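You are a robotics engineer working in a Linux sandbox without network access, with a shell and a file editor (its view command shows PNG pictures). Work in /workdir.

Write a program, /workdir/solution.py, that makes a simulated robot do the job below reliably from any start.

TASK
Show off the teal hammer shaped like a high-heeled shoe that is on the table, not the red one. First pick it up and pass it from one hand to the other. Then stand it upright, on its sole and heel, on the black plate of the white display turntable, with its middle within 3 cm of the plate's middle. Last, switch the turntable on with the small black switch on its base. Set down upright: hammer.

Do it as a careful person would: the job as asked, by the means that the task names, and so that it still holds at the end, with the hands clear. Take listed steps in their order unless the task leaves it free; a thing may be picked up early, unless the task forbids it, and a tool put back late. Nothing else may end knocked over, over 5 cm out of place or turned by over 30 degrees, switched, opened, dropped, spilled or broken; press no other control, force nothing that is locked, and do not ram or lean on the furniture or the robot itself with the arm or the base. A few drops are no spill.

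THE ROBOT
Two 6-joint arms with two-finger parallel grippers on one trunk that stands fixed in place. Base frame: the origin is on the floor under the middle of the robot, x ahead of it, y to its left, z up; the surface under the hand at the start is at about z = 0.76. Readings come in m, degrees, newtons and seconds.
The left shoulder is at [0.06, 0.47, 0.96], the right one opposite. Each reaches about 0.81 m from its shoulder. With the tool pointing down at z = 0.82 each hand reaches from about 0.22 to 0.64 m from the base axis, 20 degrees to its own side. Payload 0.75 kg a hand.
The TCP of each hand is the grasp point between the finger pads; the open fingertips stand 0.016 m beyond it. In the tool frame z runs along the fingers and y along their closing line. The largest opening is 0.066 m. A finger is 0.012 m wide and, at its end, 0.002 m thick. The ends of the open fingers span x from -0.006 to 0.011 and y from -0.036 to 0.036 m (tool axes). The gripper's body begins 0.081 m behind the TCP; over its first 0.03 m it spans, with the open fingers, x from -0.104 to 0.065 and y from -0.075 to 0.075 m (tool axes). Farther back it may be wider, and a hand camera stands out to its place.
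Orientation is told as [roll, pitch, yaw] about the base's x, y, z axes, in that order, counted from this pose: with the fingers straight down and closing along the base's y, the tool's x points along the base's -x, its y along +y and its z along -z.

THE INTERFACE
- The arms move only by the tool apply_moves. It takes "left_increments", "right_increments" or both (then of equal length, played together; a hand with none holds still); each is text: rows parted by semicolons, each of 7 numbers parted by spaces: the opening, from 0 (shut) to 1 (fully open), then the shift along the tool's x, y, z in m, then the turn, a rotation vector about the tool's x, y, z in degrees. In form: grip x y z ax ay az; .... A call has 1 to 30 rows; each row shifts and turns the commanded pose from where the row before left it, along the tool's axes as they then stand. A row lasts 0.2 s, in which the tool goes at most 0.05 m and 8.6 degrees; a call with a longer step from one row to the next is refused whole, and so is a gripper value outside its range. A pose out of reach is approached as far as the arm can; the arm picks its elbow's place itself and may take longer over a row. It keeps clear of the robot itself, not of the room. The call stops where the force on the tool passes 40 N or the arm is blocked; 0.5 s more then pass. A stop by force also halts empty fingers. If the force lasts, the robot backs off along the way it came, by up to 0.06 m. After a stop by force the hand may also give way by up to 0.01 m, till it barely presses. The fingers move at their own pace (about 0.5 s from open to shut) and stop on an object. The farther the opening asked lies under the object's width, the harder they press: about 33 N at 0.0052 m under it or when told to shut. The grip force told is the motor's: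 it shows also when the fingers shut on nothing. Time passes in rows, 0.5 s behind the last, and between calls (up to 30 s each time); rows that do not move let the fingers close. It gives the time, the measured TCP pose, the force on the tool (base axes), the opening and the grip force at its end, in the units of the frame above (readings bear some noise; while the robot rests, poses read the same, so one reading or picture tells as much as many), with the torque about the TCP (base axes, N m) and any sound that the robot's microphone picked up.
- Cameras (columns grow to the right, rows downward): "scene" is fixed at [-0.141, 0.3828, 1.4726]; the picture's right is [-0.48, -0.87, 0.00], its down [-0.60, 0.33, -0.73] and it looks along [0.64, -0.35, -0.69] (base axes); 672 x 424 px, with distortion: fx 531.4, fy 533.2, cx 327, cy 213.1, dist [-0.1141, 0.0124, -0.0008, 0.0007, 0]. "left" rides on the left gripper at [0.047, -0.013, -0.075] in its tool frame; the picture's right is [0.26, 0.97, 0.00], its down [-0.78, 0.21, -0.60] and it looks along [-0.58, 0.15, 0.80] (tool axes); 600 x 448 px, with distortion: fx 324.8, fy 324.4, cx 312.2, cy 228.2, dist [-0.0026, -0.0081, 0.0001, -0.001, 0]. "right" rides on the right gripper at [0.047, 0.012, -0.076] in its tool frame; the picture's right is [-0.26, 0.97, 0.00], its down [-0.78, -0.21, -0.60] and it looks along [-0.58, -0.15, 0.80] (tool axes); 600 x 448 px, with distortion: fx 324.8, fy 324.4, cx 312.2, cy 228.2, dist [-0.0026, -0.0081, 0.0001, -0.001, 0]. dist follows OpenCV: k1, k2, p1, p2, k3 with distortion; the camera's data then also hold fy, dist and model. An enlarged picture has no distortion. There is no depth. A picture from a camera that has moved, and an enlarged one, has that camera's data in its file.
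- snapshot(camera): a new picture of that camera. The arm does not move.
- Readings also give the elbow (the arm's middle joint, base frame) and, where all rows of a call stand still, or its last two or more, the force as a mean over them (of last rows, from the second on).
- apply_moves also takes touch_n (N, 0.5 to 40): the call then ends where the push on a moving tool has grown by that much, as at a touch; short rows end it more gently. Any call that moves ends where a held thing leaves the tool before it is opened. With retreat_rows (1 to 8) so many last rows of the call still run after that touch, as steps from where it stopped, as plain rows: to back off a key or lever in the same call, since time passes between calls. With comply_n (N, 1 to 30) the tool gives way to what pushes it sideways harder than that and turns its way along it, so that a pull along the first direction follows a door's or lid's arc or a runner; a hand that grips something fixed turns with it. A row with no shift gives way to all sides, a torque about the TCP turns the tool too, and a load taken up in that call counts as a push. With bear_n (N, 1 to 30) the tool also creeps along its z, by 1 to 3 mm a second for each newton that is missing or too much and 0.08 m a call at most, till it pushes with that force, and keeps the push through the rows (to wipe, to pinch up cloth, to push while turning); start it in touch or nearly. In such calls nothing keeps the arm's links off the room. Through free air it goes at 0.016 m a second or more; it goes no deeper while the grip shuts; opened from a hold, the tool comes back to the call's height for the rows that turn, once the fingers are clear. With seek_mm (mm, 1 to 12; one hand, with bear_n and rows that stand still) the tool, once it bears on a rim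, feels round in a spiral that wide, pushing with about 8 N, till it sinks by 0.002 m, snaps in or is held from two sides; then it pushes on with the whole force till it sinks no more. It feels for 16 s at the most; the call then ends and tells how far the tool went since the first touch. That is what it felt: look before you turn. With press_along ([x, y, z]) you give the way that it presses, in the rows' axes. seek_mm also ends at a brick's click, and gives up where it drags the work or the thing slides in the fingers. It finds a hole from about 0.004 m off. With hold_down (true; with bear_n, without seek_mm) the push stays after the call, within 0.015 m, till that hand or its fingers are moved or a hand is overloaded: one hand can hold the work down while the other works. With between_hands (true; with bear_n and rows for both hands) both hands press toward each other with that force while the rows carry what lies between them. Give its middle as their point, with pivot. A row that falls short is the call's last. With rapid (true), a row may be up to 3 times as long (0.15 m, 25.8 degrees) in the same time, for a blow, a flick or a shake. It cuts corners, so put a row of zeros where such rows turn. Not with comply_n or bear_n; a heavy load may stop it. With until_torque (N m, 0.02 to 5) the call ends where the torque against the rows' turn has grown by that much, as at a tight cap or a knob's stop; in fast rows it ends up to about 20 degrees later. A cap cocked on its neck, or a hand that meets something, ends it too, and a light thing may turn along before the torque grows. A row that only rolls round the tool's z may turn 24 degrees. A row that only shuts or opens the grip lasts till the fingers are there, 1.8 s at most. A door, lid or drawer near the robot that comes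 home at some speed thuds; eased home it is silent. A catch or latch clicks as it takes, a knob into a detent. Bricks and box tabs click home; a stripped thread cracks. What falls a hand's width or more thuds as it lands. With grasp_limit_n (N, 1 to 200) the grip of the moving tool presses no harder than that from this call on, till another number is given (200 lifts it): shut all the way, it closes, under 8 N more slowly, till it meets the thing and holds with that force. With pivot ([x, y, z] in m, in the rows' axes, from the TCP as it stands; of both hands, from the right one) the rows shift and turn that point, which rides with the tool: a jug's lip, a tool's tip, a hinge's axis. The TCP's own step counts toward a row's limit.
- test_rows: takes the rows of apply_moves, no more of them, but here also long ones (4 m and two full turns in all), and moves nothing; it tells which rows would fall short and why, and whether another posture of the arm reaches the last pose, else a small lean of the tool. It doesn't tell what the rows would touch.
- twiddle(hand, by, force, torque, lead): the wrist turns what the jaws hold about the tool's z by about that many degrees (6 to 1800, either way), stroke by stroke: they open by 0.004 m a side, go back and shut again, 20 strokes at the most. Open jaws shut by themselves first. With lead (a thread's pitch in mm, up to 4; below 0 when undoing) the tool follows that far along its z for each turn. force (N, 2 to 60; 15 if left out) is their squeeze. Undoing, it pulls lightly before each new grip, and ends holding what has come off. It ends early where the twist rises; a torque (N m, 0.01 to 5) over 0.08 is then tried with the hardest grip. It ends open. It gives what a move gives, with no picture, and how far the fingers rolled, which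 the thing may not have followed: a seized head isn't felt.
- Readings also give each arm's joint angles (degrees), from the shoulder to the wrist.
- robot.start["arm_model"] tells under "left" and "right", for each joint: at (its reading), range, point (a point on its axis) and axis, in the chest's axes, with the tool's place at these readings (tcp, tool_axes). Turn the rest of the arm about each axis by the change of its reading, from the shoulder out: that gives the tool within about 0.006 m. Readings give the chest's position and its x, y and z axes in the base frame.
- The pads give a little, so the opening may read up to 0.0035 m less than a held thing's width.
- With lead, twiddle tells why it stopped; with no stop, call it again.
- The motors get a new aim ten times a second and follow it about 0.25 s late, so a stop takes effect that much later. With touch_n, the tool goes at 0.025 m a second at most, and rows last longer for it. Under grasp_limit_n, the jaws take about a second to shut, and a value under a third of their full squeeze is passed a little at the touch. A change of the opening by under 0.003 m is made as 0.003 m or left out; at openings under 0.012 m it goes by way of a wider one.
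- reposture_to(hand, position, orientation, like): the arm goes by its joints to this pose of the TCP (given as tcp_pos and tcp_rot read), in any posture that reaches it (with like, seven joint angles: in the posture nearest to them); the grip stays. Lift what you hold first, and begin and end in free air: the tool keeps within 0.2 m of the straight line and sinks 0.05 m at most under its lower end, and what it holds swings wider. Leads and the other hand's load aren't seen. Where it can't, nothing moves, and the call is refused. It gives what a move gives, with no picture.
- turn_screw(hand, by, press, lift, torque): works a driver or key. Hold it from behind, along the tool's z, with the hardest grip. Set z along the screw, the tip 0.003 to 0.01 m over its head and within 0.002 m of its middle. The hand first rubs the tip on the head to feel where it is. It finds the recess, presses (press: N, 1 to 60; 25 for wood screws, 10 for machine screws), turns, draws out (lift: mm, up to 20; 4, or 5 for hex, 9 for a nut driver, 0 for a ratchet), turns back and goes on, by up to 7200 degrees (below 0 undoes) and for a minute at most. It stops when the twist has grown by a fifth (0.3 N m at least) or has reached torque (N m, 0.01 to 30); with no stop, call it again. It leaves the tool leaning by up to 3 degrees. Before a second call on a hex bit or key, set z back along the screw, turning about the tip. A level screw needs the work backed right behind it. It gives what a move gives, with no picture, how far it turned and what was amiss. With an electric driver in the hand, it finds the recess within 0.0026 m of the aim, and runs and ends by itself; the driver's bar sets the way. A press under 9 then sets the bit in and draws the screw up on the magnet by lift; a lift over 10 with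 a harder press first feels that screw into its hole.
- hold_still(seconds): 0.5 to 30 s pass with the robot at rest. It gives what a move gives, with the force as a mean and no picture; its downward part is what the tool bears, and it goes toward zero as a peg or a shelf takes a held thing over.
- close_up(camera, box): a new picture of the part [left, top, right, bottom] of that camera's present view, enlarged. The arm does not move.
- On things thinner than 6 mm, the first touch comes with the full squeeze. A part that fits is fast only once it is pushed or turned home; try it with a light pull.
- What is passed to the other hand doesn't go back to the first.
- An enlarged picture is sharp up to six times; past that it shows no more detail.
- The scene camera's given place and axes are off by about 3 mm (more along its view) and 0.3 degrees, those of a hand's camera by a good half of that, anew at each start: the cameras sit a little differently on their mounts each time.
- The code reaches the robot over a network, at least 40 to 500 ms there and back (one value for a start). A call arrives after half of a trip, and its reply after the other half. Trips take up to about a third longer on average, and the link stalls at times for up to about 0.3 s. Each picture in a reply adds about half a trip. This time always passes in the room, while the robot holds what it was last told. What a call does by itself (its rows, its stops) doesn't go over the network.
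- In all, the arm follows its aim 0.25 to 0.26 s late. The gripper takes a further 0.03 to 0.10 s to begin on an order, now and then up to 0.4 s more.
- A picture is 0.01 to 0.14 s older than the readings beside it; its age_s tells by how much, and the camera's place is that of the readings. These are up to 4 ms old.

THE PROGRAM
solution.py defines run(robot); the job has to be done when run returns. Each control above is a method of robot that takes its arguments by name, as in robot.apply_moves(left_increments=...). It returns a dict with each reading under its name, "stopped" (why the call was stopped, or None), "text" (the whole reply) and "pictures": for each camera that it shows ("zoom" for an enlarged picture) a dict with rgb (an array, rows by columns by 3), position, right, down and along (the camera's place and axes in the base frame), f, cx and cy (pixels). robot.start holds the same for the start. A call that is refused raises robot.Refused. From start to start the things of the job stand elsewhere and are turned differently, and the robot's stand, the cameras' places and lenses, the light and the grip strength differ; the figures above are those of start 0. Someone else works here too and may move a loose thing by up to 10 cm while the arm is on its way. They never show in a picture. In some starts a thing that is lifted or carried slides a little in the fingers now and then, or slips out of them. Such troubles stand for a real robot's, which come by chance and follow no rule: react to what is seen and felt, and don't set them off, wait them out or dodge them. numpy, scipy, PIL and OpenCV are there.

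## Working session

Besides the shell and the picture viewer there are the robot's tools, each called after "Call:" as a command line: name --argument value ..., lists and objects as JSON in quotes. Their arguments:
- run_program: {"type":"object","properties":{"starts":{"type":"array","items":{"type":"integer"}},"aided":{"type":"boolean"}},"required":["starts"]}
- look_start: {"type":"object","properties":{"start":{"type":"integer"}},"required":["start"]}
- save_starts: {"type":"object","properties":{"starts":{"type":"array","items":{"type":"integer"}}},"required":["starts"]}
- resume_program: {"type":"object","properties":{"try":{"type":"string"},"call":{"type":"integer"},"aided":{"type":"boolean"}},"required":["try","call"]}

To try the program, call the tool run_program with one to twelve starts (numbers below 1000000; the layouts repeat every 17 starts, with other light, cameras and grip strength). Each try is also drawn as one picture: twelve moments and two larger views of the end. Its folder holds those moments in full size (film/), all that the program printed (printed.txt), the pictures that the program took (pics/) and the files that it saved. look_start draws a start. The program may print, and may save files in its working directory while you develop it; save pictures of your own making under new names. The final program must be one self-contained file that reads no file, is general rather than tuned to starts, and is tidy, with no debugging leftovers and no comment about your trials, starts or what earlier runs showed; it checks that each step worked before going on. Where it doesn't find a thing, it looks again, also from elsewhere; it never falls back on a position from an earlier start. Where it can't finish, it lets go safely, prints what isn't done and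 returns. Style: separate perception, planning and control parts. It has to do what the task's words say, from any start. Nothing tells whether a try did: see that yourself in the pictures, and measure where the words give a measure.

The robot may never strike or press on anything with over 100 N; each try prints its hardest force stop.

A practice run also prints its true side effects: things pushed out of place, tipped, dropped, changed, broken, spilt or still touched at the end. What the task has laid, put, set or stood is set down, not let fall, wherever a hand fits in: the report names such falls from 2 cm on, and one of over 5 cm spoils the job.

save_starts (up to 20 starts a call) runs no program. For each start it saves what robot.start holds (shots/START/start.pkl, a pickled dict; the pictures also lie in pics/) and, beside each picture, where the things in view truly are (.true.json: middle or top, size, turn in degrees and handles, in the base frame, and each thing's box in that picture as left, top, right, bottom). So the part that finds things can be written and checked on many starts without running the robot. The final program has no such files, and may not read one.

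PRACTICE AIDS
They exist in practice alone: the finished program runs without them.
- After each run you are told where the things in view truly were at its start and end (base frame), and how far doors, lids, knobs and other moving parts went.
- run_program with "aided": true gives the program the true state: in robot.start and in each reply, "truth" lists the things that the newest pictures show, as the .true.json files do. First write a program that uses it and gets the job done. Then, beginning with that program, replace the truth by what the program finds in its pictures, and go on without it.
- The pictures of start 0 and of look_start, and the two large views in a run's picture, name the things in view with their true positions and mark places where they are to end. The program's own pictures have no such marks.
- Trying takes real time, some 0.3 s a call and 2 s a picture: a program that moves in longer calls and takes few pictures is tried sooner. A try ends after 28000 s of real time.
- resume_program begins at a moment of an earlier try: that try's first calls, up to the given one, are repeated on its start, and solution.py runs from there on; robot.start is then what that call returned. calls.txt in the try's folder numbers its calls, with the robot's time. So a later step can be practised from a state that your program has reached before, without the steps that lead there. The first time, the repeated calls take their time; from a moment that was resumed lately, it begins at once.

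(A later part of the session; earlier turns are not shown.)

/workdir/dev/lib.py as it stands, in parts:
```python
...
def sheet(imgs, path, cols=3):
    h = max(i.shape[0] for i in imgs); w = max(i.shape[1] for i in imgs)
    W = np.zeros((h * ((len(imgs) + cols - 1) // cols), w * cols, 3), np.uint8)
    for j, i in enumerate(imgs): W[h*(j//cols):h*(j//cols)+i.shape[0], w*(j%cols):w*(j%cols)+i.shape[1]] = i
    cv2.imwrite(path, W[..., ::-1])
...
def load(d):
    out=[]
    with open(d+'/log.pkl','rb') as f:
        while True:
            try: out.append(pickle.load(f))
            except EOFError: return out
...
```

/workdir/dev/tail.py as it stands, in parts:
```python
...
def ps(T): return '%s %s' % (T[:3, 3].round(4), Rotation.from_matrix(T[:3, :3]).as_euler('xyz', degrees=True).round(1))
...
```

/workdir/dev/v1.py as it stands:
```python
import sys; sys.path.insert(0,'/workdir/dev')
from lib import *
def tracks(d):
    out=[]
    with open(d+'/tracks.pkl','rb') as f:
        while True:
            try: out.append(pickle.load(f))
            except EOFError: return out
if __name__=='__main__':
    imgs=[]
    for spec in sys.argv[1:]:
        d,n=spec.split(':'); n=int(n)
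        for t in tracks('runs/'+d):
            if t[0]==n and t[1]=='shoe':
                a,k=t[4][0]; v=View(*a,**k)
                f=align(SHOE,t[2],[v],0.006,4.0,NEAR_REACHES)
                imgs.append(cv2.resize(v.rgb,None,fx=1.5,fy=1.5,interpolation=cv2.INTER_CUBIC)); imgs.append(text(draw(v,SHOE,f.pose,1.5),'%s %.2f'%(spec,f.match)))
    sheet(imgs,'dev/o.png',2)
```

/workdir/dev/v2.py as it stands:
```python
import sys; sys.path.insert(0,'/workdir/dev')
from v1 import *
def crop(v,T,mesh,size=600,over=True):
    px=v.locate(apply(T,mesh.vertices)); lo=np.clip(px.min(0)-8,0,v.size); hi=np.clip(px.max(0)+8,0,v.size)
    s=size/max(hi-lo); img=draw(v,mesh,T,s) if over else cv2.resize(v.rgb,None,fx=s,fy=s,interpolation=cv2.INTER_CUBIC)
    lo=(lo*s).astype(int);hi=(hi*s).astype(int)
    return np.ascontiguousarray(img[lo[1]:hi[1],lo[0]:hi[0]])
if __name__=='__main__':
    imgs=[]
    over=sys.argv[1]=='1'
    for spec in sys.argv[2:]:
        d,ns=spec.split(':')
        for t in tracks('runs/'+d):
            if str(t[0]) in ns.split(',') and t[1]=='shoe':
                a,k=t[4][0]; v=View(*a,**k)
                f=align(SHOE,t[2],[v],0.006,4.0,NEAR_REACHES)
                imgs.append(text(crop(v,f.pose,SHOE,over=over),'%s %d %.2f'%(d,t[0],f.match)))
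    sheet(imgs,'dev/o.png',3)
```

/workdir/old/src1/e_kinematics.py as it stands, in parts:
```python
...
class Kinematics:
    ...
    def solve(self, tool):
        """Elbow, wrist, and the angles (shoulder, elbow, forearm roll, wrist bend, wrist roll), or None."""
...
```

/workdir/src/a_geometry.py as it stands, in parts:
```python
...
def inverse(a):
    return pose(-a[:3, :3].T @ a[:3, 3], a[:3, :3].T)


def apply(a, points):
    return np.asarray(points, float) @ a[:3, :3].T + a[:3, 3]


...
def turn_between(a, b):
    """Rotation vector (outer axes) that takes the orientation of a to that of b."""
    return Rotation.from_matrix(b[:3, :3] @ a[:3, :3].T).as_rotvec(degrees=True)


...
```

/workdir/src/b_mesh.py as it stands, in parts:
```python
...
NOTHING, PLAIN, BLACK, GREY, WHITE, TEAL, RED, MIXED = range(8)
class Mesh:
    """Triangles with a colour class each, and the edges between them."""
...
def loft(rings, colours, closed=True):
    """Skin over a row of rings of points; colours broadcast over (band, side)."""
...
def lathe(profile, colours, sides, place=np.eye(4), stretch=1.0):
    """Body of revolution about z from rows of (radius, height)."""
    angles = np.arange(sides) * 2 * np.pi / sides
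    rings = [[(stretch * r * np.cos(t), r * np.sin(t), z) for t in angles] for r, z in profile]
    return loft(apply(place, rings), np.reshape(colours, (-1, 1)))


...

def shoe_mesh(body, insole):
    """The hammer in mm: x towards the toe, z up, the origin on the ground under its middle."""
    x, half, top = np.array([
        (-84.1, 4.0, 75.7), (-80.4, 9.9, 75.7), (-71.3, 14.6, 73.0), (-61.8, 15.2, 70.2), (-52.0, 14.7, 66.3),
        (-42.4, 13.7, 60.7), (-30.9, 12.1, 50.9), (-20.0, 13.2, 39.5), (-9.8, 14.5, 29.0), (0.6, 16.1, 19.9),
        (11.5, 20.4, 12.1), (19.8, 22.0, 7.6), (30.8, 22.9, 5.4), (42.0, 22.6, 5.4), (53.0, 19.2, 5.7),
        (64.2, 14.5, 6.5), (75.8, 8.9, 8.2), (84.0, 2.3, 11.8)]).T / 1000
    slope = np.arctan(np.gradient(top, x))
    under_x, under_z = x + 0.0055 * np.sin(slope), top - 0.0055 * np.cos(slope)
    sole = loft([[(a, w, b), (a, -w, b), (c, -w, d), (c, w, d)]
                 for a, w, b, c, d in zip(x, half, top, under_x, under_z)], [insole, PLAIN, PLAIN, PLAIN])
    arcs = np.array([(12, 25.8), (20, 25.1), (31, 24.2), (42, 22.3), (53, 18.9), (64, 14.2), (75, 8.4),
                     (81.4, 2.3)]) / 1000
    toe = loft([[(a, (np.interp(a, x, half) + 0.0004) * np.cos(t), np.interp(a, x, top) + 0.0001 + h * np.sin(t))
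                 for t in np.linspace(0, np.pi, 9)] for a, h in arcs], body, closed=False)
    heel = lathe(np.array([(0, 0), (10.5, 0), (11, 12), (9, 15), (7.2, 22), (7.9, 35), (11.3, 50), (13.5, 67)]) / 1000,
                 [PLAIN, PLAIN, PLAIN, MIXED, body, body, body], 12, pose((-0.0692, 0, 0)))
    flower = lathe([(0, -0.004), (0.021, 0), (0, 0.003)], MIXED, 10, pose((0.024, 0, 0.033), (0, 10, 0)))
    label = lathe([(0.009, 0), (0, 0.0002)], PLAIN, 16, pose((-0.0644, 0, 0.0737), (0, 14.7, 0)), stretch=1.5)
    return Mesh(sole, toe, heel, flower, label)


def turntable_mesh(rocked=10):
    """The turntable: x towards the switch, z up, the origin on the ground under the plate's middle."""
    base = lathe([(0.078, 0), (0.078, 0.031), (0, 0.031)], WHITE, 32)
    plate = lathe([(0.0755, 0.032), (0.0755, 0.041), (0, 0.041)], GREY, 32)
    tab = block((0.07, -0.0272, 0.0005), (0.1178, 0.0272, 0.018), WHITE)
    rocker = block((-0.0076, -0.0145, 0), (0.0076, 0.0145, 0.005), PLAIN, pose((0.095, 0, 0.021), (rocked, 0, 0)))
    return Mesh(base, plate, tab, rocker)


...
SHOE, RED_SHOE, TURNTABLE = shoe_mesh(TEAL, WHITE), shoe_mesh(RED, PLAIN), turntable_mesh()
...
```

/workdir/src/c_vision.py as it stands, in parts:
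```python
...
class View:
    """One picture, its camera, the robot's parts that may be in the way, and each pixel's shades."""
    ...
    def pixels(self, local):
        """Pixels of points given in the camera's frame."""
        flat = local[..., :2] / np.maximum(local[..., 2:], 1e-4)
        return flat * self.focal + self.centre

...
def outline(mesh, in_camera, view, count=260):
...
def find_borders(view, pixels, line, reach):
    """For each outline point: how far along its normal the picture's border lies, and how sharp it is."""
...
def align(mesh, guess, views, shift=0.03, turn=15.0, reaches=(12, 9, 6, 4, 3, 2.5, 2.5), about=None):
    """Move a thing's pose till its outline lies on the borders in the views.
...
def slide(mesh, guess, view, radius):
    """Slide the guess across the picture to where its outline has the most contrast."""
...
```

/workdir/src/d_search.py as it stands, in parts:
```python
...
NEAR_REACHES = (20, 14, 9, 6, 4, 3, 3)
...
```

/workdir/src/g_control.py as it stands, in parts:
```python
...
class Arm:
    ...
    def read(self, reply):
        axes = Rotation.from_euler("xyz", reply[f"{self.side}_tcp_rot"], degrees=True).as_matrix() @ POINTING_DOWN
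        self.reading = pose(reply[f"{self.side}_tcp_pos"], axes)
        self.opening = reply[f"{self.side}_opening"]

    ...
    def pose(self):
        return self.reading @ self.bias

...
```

View /workdir/dev/o.png

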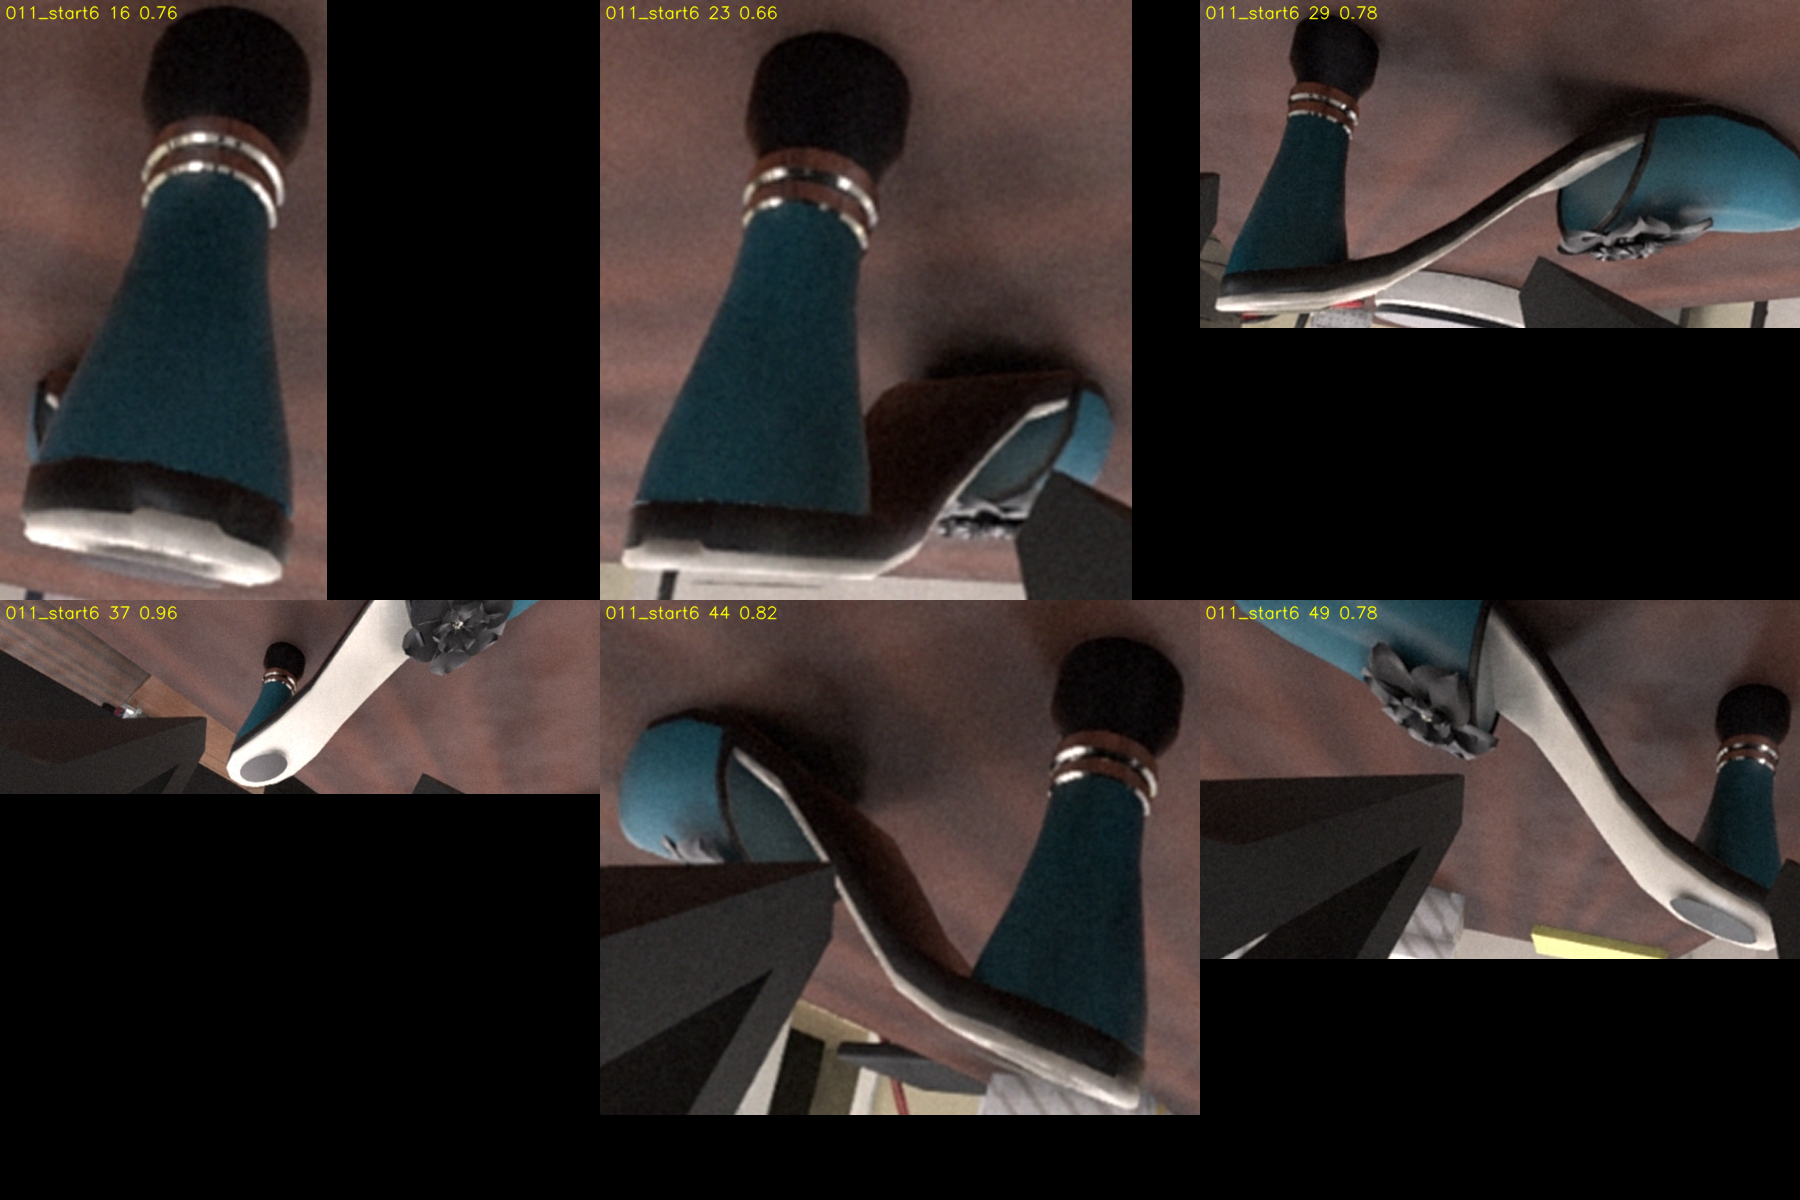

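```bash
cd /workdir && cp -r src old/src_ctx2 && cat > dev/fitshoe2.py <<'E'
import sys; sys.path.insert(0,'/workdir/dev')
from v2 import *
from scipy.optimize import least_squares
S=np.array([(-84.1, 4.0, 75.7), (-80.4, 9.9, 75.7), (-71.3, 14.6, 73.0), (-61.8, 15.2, 70.2), (-52.0, 14.7, 66.3),
        (-42.4, 13.7, 60.7), (-30.9, 12.1, 50.9), (-20.0, 13.2, 39.5), (-9.8, 14.5, 29.0), (0.6, 16.1, 19.9),
        (11.5, 20.4, 12.1), (19.8, 22.0, 7.6), (30.8, 22.9, 5.4), (42.0, 22.6, 5.4), (53.0, 19.2, 5.7),
        (64.2, 14.5, 6.5), (75.8, 8.9, 8.2), (84.0, 2.3, 11.8)])
A=np.array([(12, 25.8), (20, 25.1), (31, 24.2), (42, 22.3), (53, 18.9), (64, 14.2), (75, 8.4), (81.4, 2.3)])
P0=dict(sx=S[:,0],sw=S[:,1]+0.5,sz=S[:,2],th=np.array([1.0,1.8,6.5]),vx=A[:,0],vh=A[:,1],vo=np.array([0.0]),
  hz=np.array([0,3,11,16,21.5,22,34,48,60.]),hr=np.array([8,10.5,10.8,8.5,8.5,7.2,7.9,11,14.]),hx=np.array([-69.2,-69.2]),tilt=np.array([14.]),hs=np.array([1.0]),
  ov=np.array([-64.4,73.7,9,1.5,14.7]))
def build(P,body=TEAL,insole=WHITE):
    x,half,top=P['sx'],P['sw'],P['sz']; inset,ti,ts=P['th']
    slope=np.arctan(np.gradient(top,x))
    rings=[[(a+d*np.sin(s),side*(w-i),z-d*np.cos(s)) for side,i,d in ((1,inset,0),(-1,inset,0),(-1,0,ti),(-1,0,ts),(1,0,ts),(1,0,ti))] for a,w,z,s in zip(x,half,top,slope)]
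    rings=np.array(rings); rings=np.concatenate([rings[:1]*[1,0,1],rings])
    sole=loft(rings/1000,[insole,insole,PLAIN,PLAIN,PLAIN,insole])
    toe=loft(np.array([[(a,(np.interp(a,x,half)+P['vo'][0])*np.cos(t),np.interp(a,x,top)-0.5+h*np.sin(t)) for t in np.linspace(0,np.pi,9)] for a,h in zip(P['vx'],P['vh'])])/1000,body,closed=False)
    ang=np.arange(12)*np.pi/6
    hz=np.concatenate([[0],P['hz']]);hr=np.concatenate([[0],P['hr']])
    rings=np.array([[(np.interp(h,[0,70],P['hx'])+r*np.cos(q),r*np.sin(q)*np.interp(h,[30,60],[1,P['hs'][0]]),h) for q in ang] for r,h in zip(hr,hz)])
    rings[-1,:,2]=np.interp(rings[-1,:,0],x,top)-ts
    heel=loft(rings/1000,np.array([BLACK,BLACK,BLACK,BLACK,PLAIN,PLAIN,body,body,body])[:,None])
    flower=lathe([(0,-0.005),(0.021,-0.004),(0.021,0.003),(0,0.006)],MIXED,10,pose((0.024,0,0.033),(0,10,0)))
    o=P['ov']; oval=lathe([(o[2]/1000,0),(0,0.0002)],PLAIN,16,pose((o[0]/1000,0,o[1]/1000),(0,o[4],0)),o[3])
    return sole,toe,heel,flower,oval
keys=['sw','sz','th','vh','hr','hx','ov','vx','hz','sx','vo','hs']
sig=dict(sw=2,sz=3,th=1,vh=3,hr=2,hx=2,ov=np.array([2,1,2,.2,5]),vx=np.array([3]+[.01]*6+[3]),hz=np.array([.01,1,2,2,2,2,.01,.01,.01]),sx=np.array([.3]+[1.5]*16+[.3]),vo=1,hs=.1)
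def pack(P): return np.concatenate([P[k] for k in keys])
def unpack(v):
    P=dict(P0);i=0
    for k in keys: P[k]=v[i:i+len(P0[k])]; i+=len(P0[k])
    return P
def verts(P): return np.concatenate([p[0] for p in build(P)])
def attach(mesh,pts):
    a=mesh.vertices[mesh.edges[:,0]];e=mesh.vertices[mesh.edges[:,1]]-a
    s=np.clip(np.einsum('pek,ek->pe',pts[:,None]-a,e)/np.maximum((e*e).sum(1),1e-14),0,1)
    d=np.linalg.norm(pts[:,None]-a-s[...,None]*e,axis=-1);k=d.argmin(1)
    return mesh.edges[k],s[np.arange(len(pts)),k]
def fit(views,Ts,psig,P=P0,reaches=(10,8,6,5,4,3,3,3)):
    v=pack(P);v0=pack(P0);S=np.concatenate([np.broadcast_to(sig[k],P0[k].shape) for k in keys]); nv=len(v)
    Ts=list(Ts);T0=list(Ts);N=nv+6*len(views)
    for reach in reaches:
        mesh=Mesh(*build(unpack(v)));V0=mesh.vertices
        dV=np.stack([(verts(unpack(v+1e-3*e))-V0)/1e-3 for e in np.eye(nv)],-1)
        Js=[];gs=[];ms=[]
        for k,(w,T) in enumerate(zip(views,Ts)):
            C=inverse(w.pose)@T;o=outline(mesh,C,w,260);loc=apply(C,o.points)
            off,pk=find_borders(w,w.pixels(loc),o,reach);g=pk>0.12;ms.append(np.mean(g&(abs(off)<2.1)))
            ed,sh=attach(mesh,o.points);D=dV[ed[:,0]]*(1-sh[:,None,None])+dV[ed[:,1]]*sh[:,None,None]
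            flat=o.normals*w.focal/loc[:,2:];push=np.column_stack([flat,-np.sum(flat*loc[:,:2],1)/loc[:,2]])@C[:3,:3]
            J=np.zeros((len(off),N));J[:,:nv]=np.einsum('pk,pkn->pn',push,D);J[:,nv+6*k:nv+6*k+6]=np.hstack([push,np.radians(np.cross(o.points,push))])
            Js.append(J[g]);gs.append(off[g])
        J=np.concatenate(Js);g=np.concatenate(gs)
        def prior(u):
            Q=unpack(v+u[:nv]);sl=np.arctan2(np.diff(Q['sz']),np.diff(Q['sx']))
            r=[(v+u[:nv]-v0)/S,np.diff(sl)/0.15,np.diff(Q['vh'],2)/2,[(Q['sz'][0]-75.8)/.3,(Q['sz'][12]-Q['th'][2])/.2,(Q['hz'][5]-Q['hz'][4]-.3)/.1]]
            for k in range(len(views)):
                E=inverse(T0[k])@Ts[k];r.append((np.concatenate([E[:3,3],turn_between(np.eye(4),E)])+u[nv+6*k:nv+6*k+6])/psig[k])
            return np.concatenate(r)
        r0=prior(np.zeros(N));Jp=np.stack([(prior(1e-4*e)-r0)/1e-4 for e in np.eye(N)],1)
        u=np.zeros(N)
        for it in range(6):
            W=0.15/(1+((g-J@u)/(reach/2.5))**2)**2
            u=np.linalg.solve((J.T*W)@J+Jp.T@Jp,(J.T*W)@g-Jp.T@r0)
        v=v+u[:nv];Ts=[T@pose(u[nv+6*k:nv+6*k+3],u[nv+6*k+3:nv+6*k+6]) for k,T in enumerate(Ts)]
        print(reach,np.mean(ms).round(3),np.round(ms,2))
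    return unpack(v),Ts
if __name__=='__main__':
    views=[];Ts=[];ps=[]
    for i in [8,0,10,15,6,16]:
        t,p=pickle.load(open(f'runs/003_start{i}/zooms.pkl','rb'))['shoe hammer']
        w=View(p);views.append(w);Ts.append(slide(SHOE,pose((*t['centre'][:2],0.76)),w,20)[1]);ps.append(np.array([.004,.004,.004,.3,.3,.3]))
    for d,ns in [('011_start6',None),('012_start1',[17,34,46,81,96,106]),('012_start3','r'),('012_start5','r'),('012_start7','r')]:
        ts=[t for t in tracks('runs/'+d) if t[1]=='shoe']
        if ns=='r': ts=[t for t in ts if apply(inverse(t[2]),View(*t[4][0][0],**t[4][0][1]).pose[:3,3])[0]<-0.1 and t[4][0][0][0]['f']<400][:4]
        elif ns: ts=[t for t in ts if t[0] in ns]
        for t in ts:
            a,k=t[4][0];views.append(View(*a,**k));Ts.append(t[2]);ps.append(np.array([.003,.003,.003,2,2,2]))
    P,Ts2=fit(views,Ts,ps)
    np.set_printoptions(precision=1)
    for k in P: print(k,P[k].round(2).tolist())
    for a,b in zip(Ts,Ts2): E=inverse(a)@b;print((E[:3,3]*1000).round(1),turn_between(np.eye(4),E).round(1),end=' | ')
    pickle.dump((P,Ts2),open('dev/P2.pkl','wb'))
    m=Mesh(*build(P))
    sheet([crop(views[k],Ts2[k],m) for k in (9,11,13,17,19,20,23,25,29)],'dev/o.png')
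E
time python3 dev/fitshoe2.py
```

```text
10 0.509 [0.61 0.72 0.86 0.71 0.65 0.82 0.9  0.54 0.52 0.39 0.5  0.4  0.49 0.37 0.58 0.62 0.51 0.45 0.62 0.5  0.66 0.34 0.33 0.45 0.37 0.73 0.46 0.43 0.41 0.37 0.47
 0.47 0.43 0.42 0.13 0.4  0.39 0.33]
8 0.864 [0.92 0.91 0.98 0.95 0.9  0.95 0.98 0.9  0.92 0.83 0.93 0.83 0.83 0.73 0.95 0.88 0.89 0.83 0.93 0.93 0.97 0.84 0.86 0.62 0.83 0.98 0.87 0.94 0.91 0.84 0.93
 0.94 0.86 0.86 0.15 0.69 0.9  0.86]
6 0.885 [0.93 0.93 0.97 0.95 0.9  0.93 0.97 0.9  0.91 0.92 0.92 0.9  0.82 0.75 0.94 0.9  0.88 0.89 0.91 0.93 0.95 0.97 0.97 0.65 0.86 0.99 0.88 0.93 0.96 0.9  0.93
 0.92 0.95 0.95 0.13 0.71 0.93 0.91]
5 0.879 [0.97 0.93 0.96 0.94 0.89 0.94 0.95 0.94 0.91 0.88 0.9  0.88 0.84 0.78 0.92 0.94 0.88 0.87 0.9  0.94 0.9  0.92 0.92 0.69 0.8  0.98 0.86 0.98 0.97 0.87 0.9
 0.95 0.94 0.89 0.11 0.76 0.9  0.88]
4 0.874 [0.9  0.93 0.97 0.95 0.89 0.95 0.94 0.9  0.92 0.86 0.94 0.91 0.8  0.74 0.92 0.94 0.87 0.88 0.92 0.92 0.9  0.92 0.93 0.68 0.8  0.99 0.9  0.92 0.94 0.89 0.91
 0.93 0.96 0.87 0.11 0.72 0.92 0.88]
3 0.871 [0.87 0.93 0.95 0.93 0.86 0.94 0.96 0.94 0.93 0.88 0.94 0.9  0.79 0.75 0.95 0.92 0.87 0.87 0.9  0.92 0.91 0.94 0.9  0.67 0.79 0.94 0.89 0.94 0.98 0.87 0.92
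 0.95 0.92 0.88 0.1  0.71 0.93 0.86]
3 0.858 [0.84 0.92 0.95 0.93 0.87 0.93 0.93 0.91 0.93 0.87 0.94 0.91 0.79 0.79 0.92 0.9  0.89 0.83 0.93 0.91 0.89 0.88 0.86 0.68 0.79 0.97 0.85 0.91 0.92 0.84 0.9
 0.89 0.86 0.88 0.13 0.73 0.88 0.86]
3 0.852 [0.82 0.92 0.95 0.91 0.83 0.91 0.96 0.93 0.92 0.86 0.92 0.87 0.76 0.79 0.93 0.9  0.87 0.81 0.91 0.92 0.9  0.86 0.87 0.67 0.78 0.97 0.87 0.91 0.88 0.84 0.91
 0.88 0.89 0.84 0.15 0.69 0.87 0.9 ]
sx [-83.95, -81.38, -71.22, -61.12, -51.92, -42.84, -30.63, -19.78, -9.51, 1.19, 11.76, 19.46, 30.36, 41.74, 52.93, 64.11, 75.55, 83.99]
sw [3.73, 9.64, 14.55, 15.11, 14.52, 13.68, 12.0, 13.01, 14.4, 16.05, 20.78, 22.19, 23.34, 22.72, 19.31, 14.7, 8.92, 2.93]
sz [75.85, 75.92, 73.3, 70.85, 66.89, 61.58, 51.1, 40.19, 29.57, 20.34, 12.36, 8.59, 6.72, 5.97, 6.09, 7.07, 9.14, 11.33]
th [0.33, 1.17, 6.79]
vx [11.91, 20.0, 31.0, 42.0, 53.0, 64.0, 75.0, 81.14]
vh [26.29, 25.28, 23.93, 21.74, 18.34, 13.99, 8.97, 3.26]
vo [0.27]
hz [0.0, 2.1, 10.11, 17.81, 25.24, 25.55, 34.0, 48.0, 60.0]
hr [8.0, 11.41, 11.13, 8.86, 8.85, 7.56, 8.24, 10.7, 14.84]
hx [-68.22, -69.64]
tilt [14.0]
hs [1.03]
ov [-64.75, 73.18, 8.99, 1.5, 12.28]
[0.8 0.4 0.8] [-0.  -0.1 -0.2] | [ 0.  -0.6  0.6] [ 0.  -0.  -0.1] | [-0.7 -0.1 -1.4] [-0.  0. -0.] | [-0.5 -0.1  1.1] [ 0.   0.1 -0.1] | [ 1.1 -0.7  0.7] [-0.   0.2 -0.2] | [1.1 0.  0.7] [-0.   0.  -0.1] | [-0.1  0.1  0.7] [ 0.3  0.6 -0.1] | [ 1.8  0.7 -0.8] [0.1 0.2 0.3] | [ 0.1  0.  -0.8] [-0.3  0.8  0.1] | [-0.7 -0.1 -0.7] [-0.1  1.   0.2] | [-0.2 -0.4  0.4] [-0.5  0.4  0.2] | [ 1.1 -0.3  0. ] [-0.2  0.3  0.6] | [-0.4  0.5  0.1] [ 1.   0.4 -0.2] | [-0.5  0.8  0.3] [1.3 0.1 0. ] | [ 0.2  0.5 -0.1] [ 1.2 -0.1 -0.4] | [-0.1 -0.1  0. ] [ 0.2  0.1 -0.2] | [-0.4  0.4  0.5] [ 0.6  0.5 -0.3] | [-0.1  0.6  0.4] [ 0.8  0.4 -0.5] | [-0.3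 -0.1 -0.1] [-0.8  0.5  0.9] | [-0.2  0.2 -0.4] [-0.8  0.4  1. ] | [0.  0.1 0.3] [ 0.3  0.3 -0.1] | [ 1.5 -0.2  0.4] [ 0.1 -0.  -0. ] | [ 1.1 -0.   0.5] [ 0.3  0.1 -0. ] | [ 0.9 -0.4 -1.7] [-0.4  0.4 -0.1] | [ 0.9 -0.3 -1.1] [ 0.1  1.  -0.1] | [-1.6  0.3 -0.5] [-0.  -0.1  0.7] | [ 3.2 -0.4  0.6] [ 0.1 -0.9 -0. ] | [ 2.  -0.2  0.3] [ 0.1 -0.3 -0.1] | [ 1.2 -0.1  0.9] [-0.1 -0.2  0.1] | [ 1.5 -0.1  2.2] [-0.1 -0.9  0.2] | [0.3 0.5 0.1] [ 0.5  0.3 -0.1] | [ 2.4 -0.4 -0.2] [-0.  -0.2  0.1] | [ 1.8 -0.3  0.1] [-0.1  0.1  0.1] | [ 1.  -0.3  1.1] [-0.4 -0.2  0.2] | [ 0.2 -0.1  0.4] [0.4 0.7 0. ] | [-0.6  0.1 -0.1] [ 0.3  0.6 -0. ] | [-1.7  0.6  0.3] [ 0.5  0.9 -0.2] | [-0.3  0.3  0.4] [0.2 0.4 0.1] | 
real	0m14.936s
user	0m19.942s
sys	0m0.487s
```

View /workdir/dev/o.png

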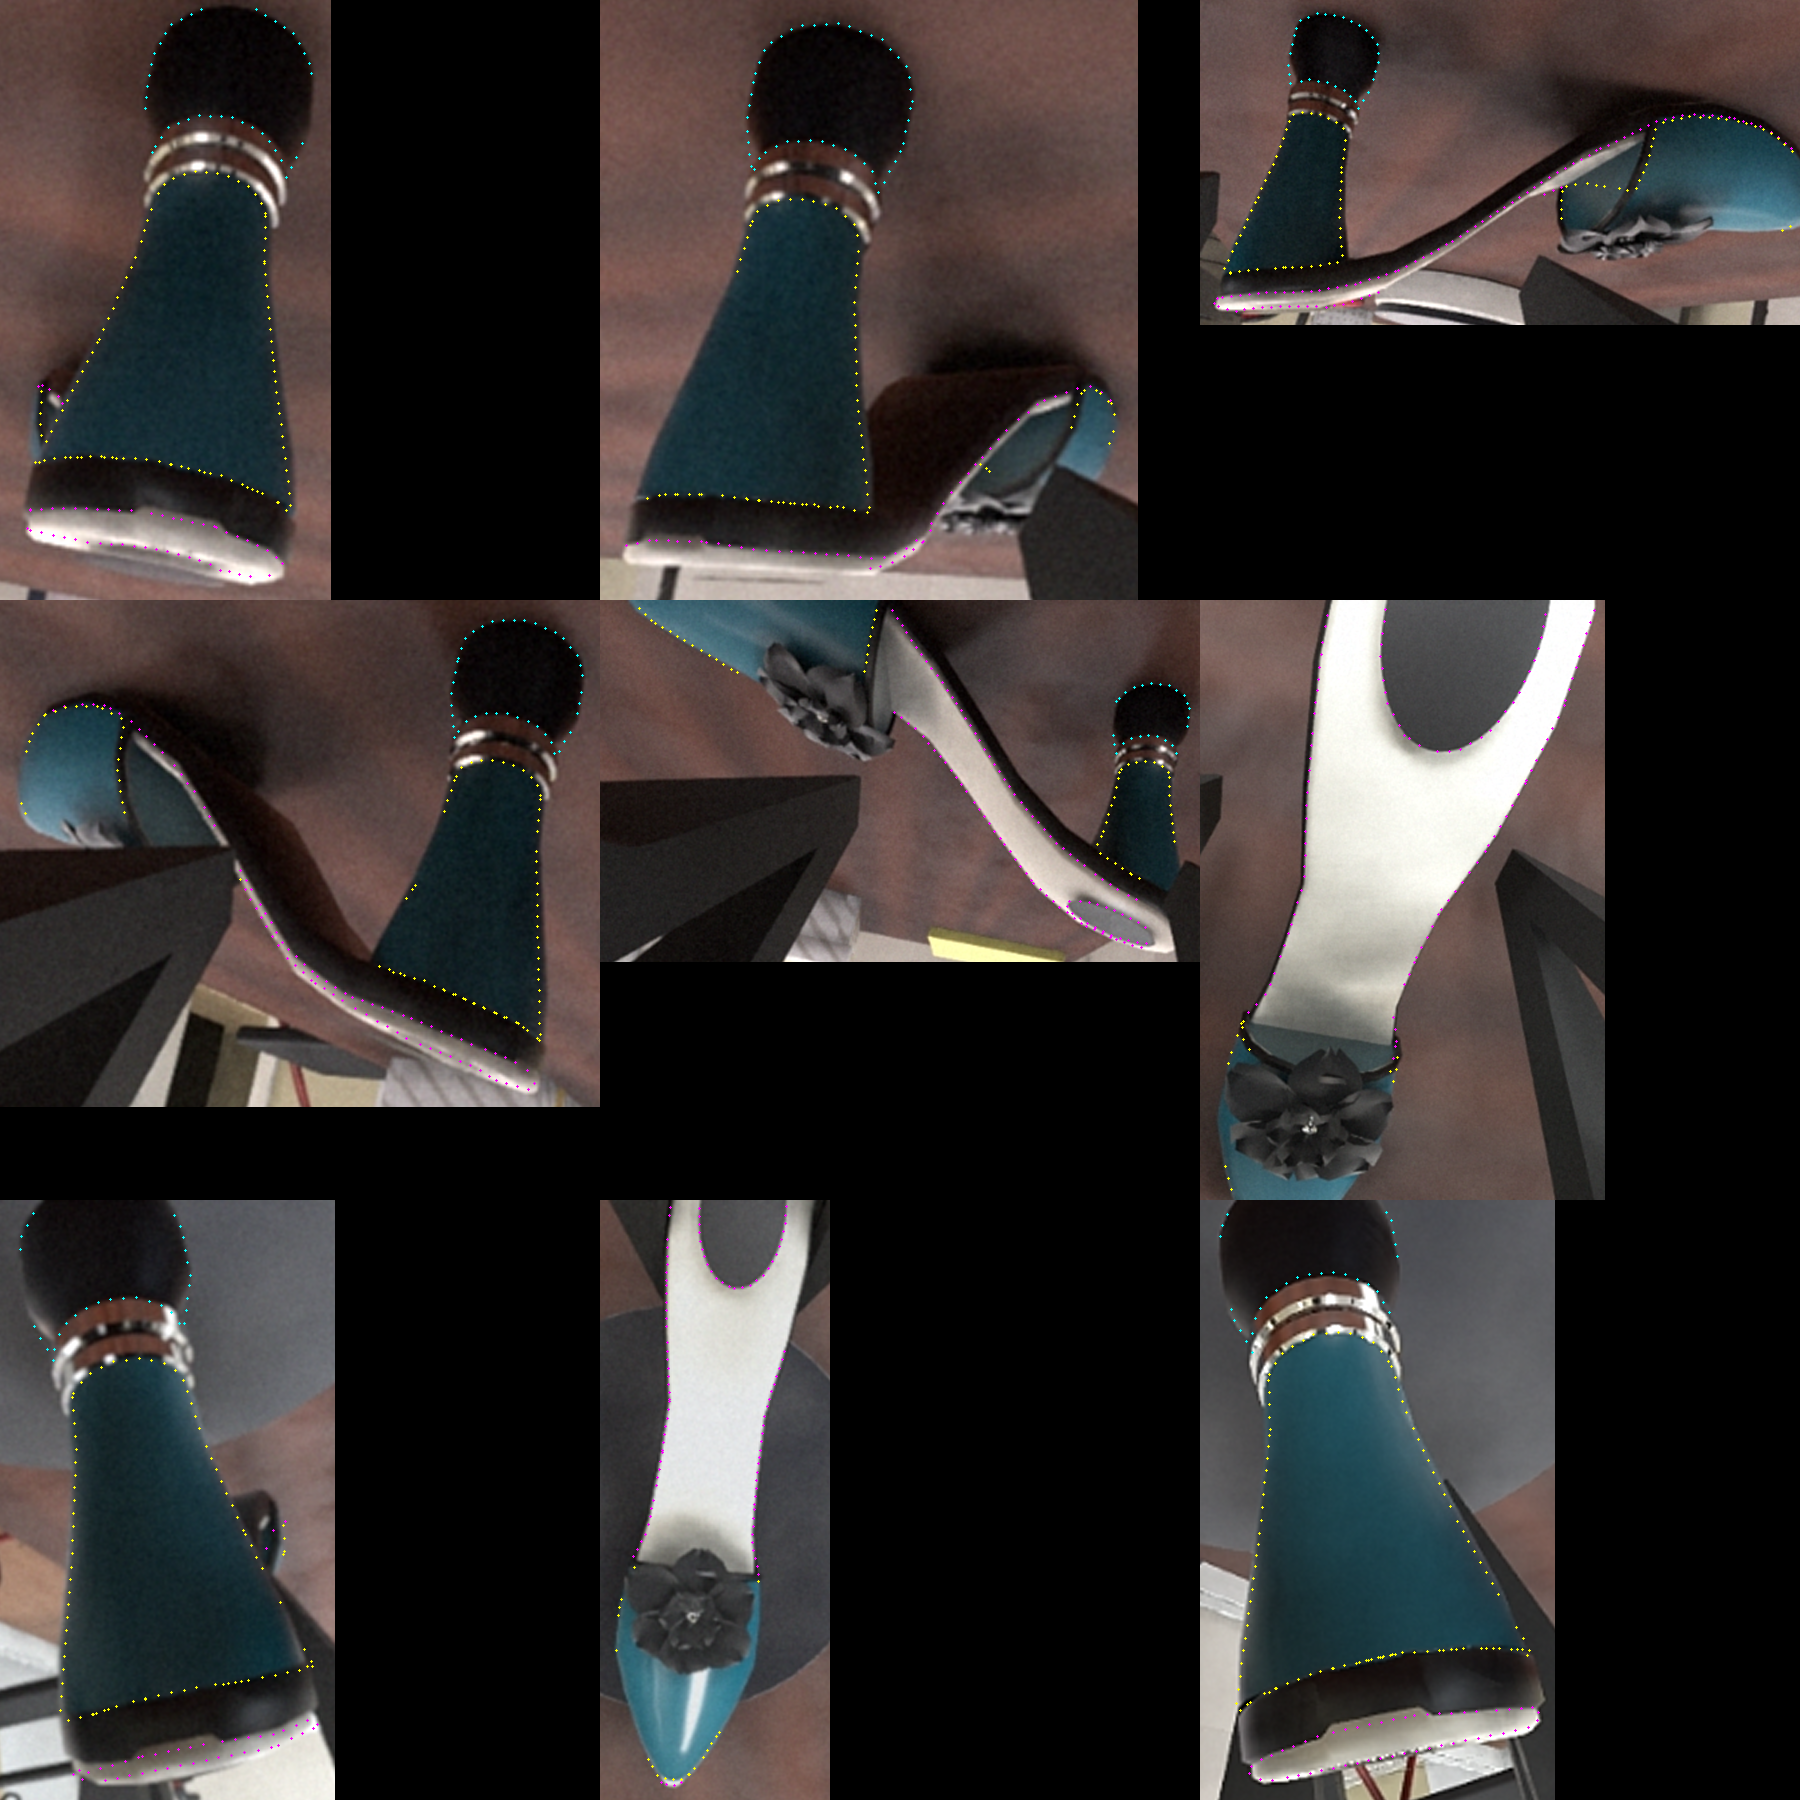

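```bash
cd /workdir && python3 - <<'E'
import re
s=open('src/b_mesh.py').read()
a=s.index('def shoe_mesh'); b=s.index('def turntable_mesh')
new='''def shoe_mesh(body, insole):
    """The hammer in mm: x towards the toe, z up, the origin on the ground under its middle."""
    x, half, top = np.array([
        (-84.0, 3.7, 75.9), (-81.4, 9.6, 75.9), (-71.2, 14.6, 73.3), (-61.1, 15.1, 70.9), (-51.9, 14.5, 66.9),
        (-42.8, 13.7, 61.6), (-30.6, 12.0, 51.1), (-19.8, 13.0, 40.2), (-9.5, 14.4, 29.6), (1.2, 16.1, 20.3),
        (11.8, 20.8, 12.4), (19.5, 22.2, 8.6), (30.4, 23.3, 6.8), (41.7, 22.7, 6.8), (52.9, 19.3, 6.8),
        (64.1, 14.7, 7.1), (75.6, 8.9, 9.1), (84.0, 2.9, 11.3)]).T
    section = (1, 0.3, 0), (-1, 0.3, 0), (-1, 0, 1.2), (-1, 0, 6.8), (1, 0, 6.8), (1, 0, 1.2)
    sole = np.array([[(a + depth * np.sin(slope), side * (w - inset), z - depth * np.cos(slope))
                      for side, inset, depth in section]
                     for a, w, z, slope in zip(x, half, top, np.arctan(np.gradient(top, x)))])
    sole = loft(np.concatenate([sole[:1] * [1, 0, 1], sole]) / 1000, [insole, insole, PLAIN, PLAIN, PLAIN, insole])
    arcs = (11.9, 0), (11.9, 26.3), (20, 25.3), (31, 23.9), (42, 21.7), (53, 18.3), (64, 14), (75, 9), (81.1, 3.3)
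    toe = [[(a, (np.interp(a, x, half) + 0.3) * np.cos(t), np.interp(a, x, top) - 0.5 + h * np.sin(t))
            for t in np.linspace(0, np.pi, 9)] for a, h in arcs]
    toe = loft(np.array(toe) / 1000, np.array([PLAIN] + [body] * 7)[:, None], closed=False)
    post = ((0, 0), (8, 0), (11.4, 2.1), (11.1, 10.1), (8.9, 17.8), (8.9, 25.2), (7.6, 25.5), (8.2, 34), (10.8, 48),
            (15, 60))
    heel = np.array([[(r * np.cos(t) - 68.2 - z / 50, r * np.sin(t), z) for t in np.arange(12) * np.pi / 6]
                     for r, z in post])
    heel[-1, :, 2] = np.interp(heel[-1, :, 0], x, top) - 6.8
    heel = loft(heel / 1000, np.array([BLACK] * 4 + [PLAIN] * 2 + [body] * 3)[:, None])
    flower = lathe([(0, -0.005), (0.02, -0.003), (0.02, 0.002), (0, 0.005)], MIXED, 10,
                   pose((0.024, 0, 0.033), (0, 10, 0)))
    label = lathe([(0.009, 0), (0, 0.0002)], PLAIN, 16, pose((-0.0648, 0, 0.0732), (0, 12.3, 0)), stretch=1.5)
    return Mesh(sole, toe, heel, flower, label)


'''
open('src/b_mesh.py','w').write(s[:a]+new+s[b:])
E
cat > dev/rescore.py <<'E'
import sys; sys.path.insert(0,'/workdir/dev')
from v2 import *
import time
for d in sys.argv[1:]:
    out=[];t0=time.process_time()
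    for t in tracks('runs/'+d)[:45]:
        if t[1]!='shoe': continue
        vs=[View(*a,**k) for a,k in t[4]]
        f=align(SHOE,t[2],vs,0.006,4.0,NEAR_REACHES)
        out.append('%d:%.2f>%.2f'%(t[0],t[3],f.match))
    print(d,' '.join(out),'%.2fs'%((time.process_time()-t0)/len(out)))
E
python3 dev/rescore.py 011_start6 012_start2 012_start3 012_start4 012_start5 012_start7; python3 -c "
import sys; sys.path.insert(0,'dev')
from lib import *
print(len(SHOE.faces), SHOE.middle, SHOE.vertices.min(0), SHOE.vertices.max(0))"
```

```text
011_start6 8:0.98>0.92 12:0.87>0.95 14:0.91>0.92 16:0.73>0.85 21:0.79>0.92 23:0.69>0.92 27:0.88>0.80 29:0.81>0.81 33:0.98>0.93 37:0.97>0.93 42:0.75>0.89 44:0.88>0.82 47:0.95>0.89 49:0.81>0.89 0.09s
012_start2 9:1.00>0.97 11:0.99>0.97 13:0.97>0.96 15:0.95>0.95 17:0.95>0.98 19:0.91>1.00 21:0.94>0.96 22:0.90>0.88 24:0.93>0.93 26:0.88>0.94 28:0.74>0.90 30:0.56>0.62 32:0.92>0.93 34:0.94>0.92 35:0.96>0.86 37:0.95>0.84 40:0.90>0.85 42:0.75>0.88 50:0.42>0.67 52:0.91>0.93 54:0.94>0.96 55:0.91>0.89 57:0.96>0.87 60:0.87>0.86 62:0.69>0.89 64:0.61>0.62 66:0.90>0.93 68:0.93>0.94 69:0.92>0.88 71:0.91>0.86 74:0.91>0.95 76:0.78>0.89 78:0.61>0.69 80:0.92>0.94 82:0.90>0.90 83:0.93>0.88 85:0.91>0.88 88:0.86>0.93 90:0.80>0.85 92:0.58>0.72 94:0.88>0.88 96:0.92>0.93 97:0.98>0.87 99:0.92>0.90 0.09s
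012_start3 9:0.99>0.98 11:0.98>0.97 14:0.98>0.96 17:0.94>0.93 19:0.92>0.95 21:0.90>0.98 23:0.83>0.88 24:0.92>0.84 27:0.82>0.83 29:0.93>0.91 31:0.81>0.89 33:0.66>0.88 38:0.67>0.76 40:0.57>0.80 42:0.90>0.87 45:0.62>0.72 47:0.90>0.85 0.10s
012_start4 9:0.98>0.95 11:0.97>0.96 14:0.98>0.96 17:0.94>0.94 19:0.94>0.95 21:0.95>1.00 23:0.92>0.92 24:0.86>0.82 27:0.17>0.14 29:0.96>0.93 31:0.93>0.95 32:0.91>0.82 34:0.11>0.12 36:0.93>0.92 38:0.93>0.92 39:0.91>0.83 43:0.28>0.16 45:0.93>0.97 47:0.93>0.98 48:0.91>0.82 50:0.22>0.15 52:0.95>0.97 54:0.93>0.97 55:0.91>0.81 57:0.20>0.17 59:0.92>0.95 61:0.93>0.93 62:0.91>0.83 64:0.15>0.12 66:0.92>1.00 68:0.93>0.95 69:0.93>0.81 71:0.14>0.11 73:0.92>0.92 75:0.94>0.95 76:0.98>0.82 78:0.15>0.18 80:0.90>0.94 82:0.93>0.95 83:0.95>0.83 85:0.20>0.18 87:0.92>0.94 89:0.93>0.91 90:0.96>0.82 0.09s
012_start5 9:0.97>0.94 11:0.98>0.96 13:0.97>0.93 15:0.94>0.95 17:0.94>0.97 19:0.95>0.98 21:0.88>0.91 22:0.95>0.84 25:0.84>0.91 27:0.86>0.88 29:0.88>0.90 31:0.64>0.89 36:0.55>0.72 38:0.59>0.57 40:0.94>0.88 43:0.60>0.74 45:0.91>0.87 0.11s
012_start7 9:0.99>0.97 11:0.98>0.96 13:0.97>0.95 16:0.94>0.93 18:0.96>0.97 20:0.91>1.00 22:0.89>0.94 23:0.88>0.68 26:0.15>0.16 28:0.91>0.95 30:0.89>0.92 31:0.93>0.70 33:0.71>0.76 35:0.76>0.88 37:0.80>0.87 39:0.75>0.79 44:0.69>0.81 46:0.67>0.76 48:0.87>0.85 53:0.63>0.67 55:0.84>0.85 0.10s
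652 [0.0007 0.     0.038 ] [-0.0844 -0.0236  0.    ] [0.0857 0.0236 0.0761]
```

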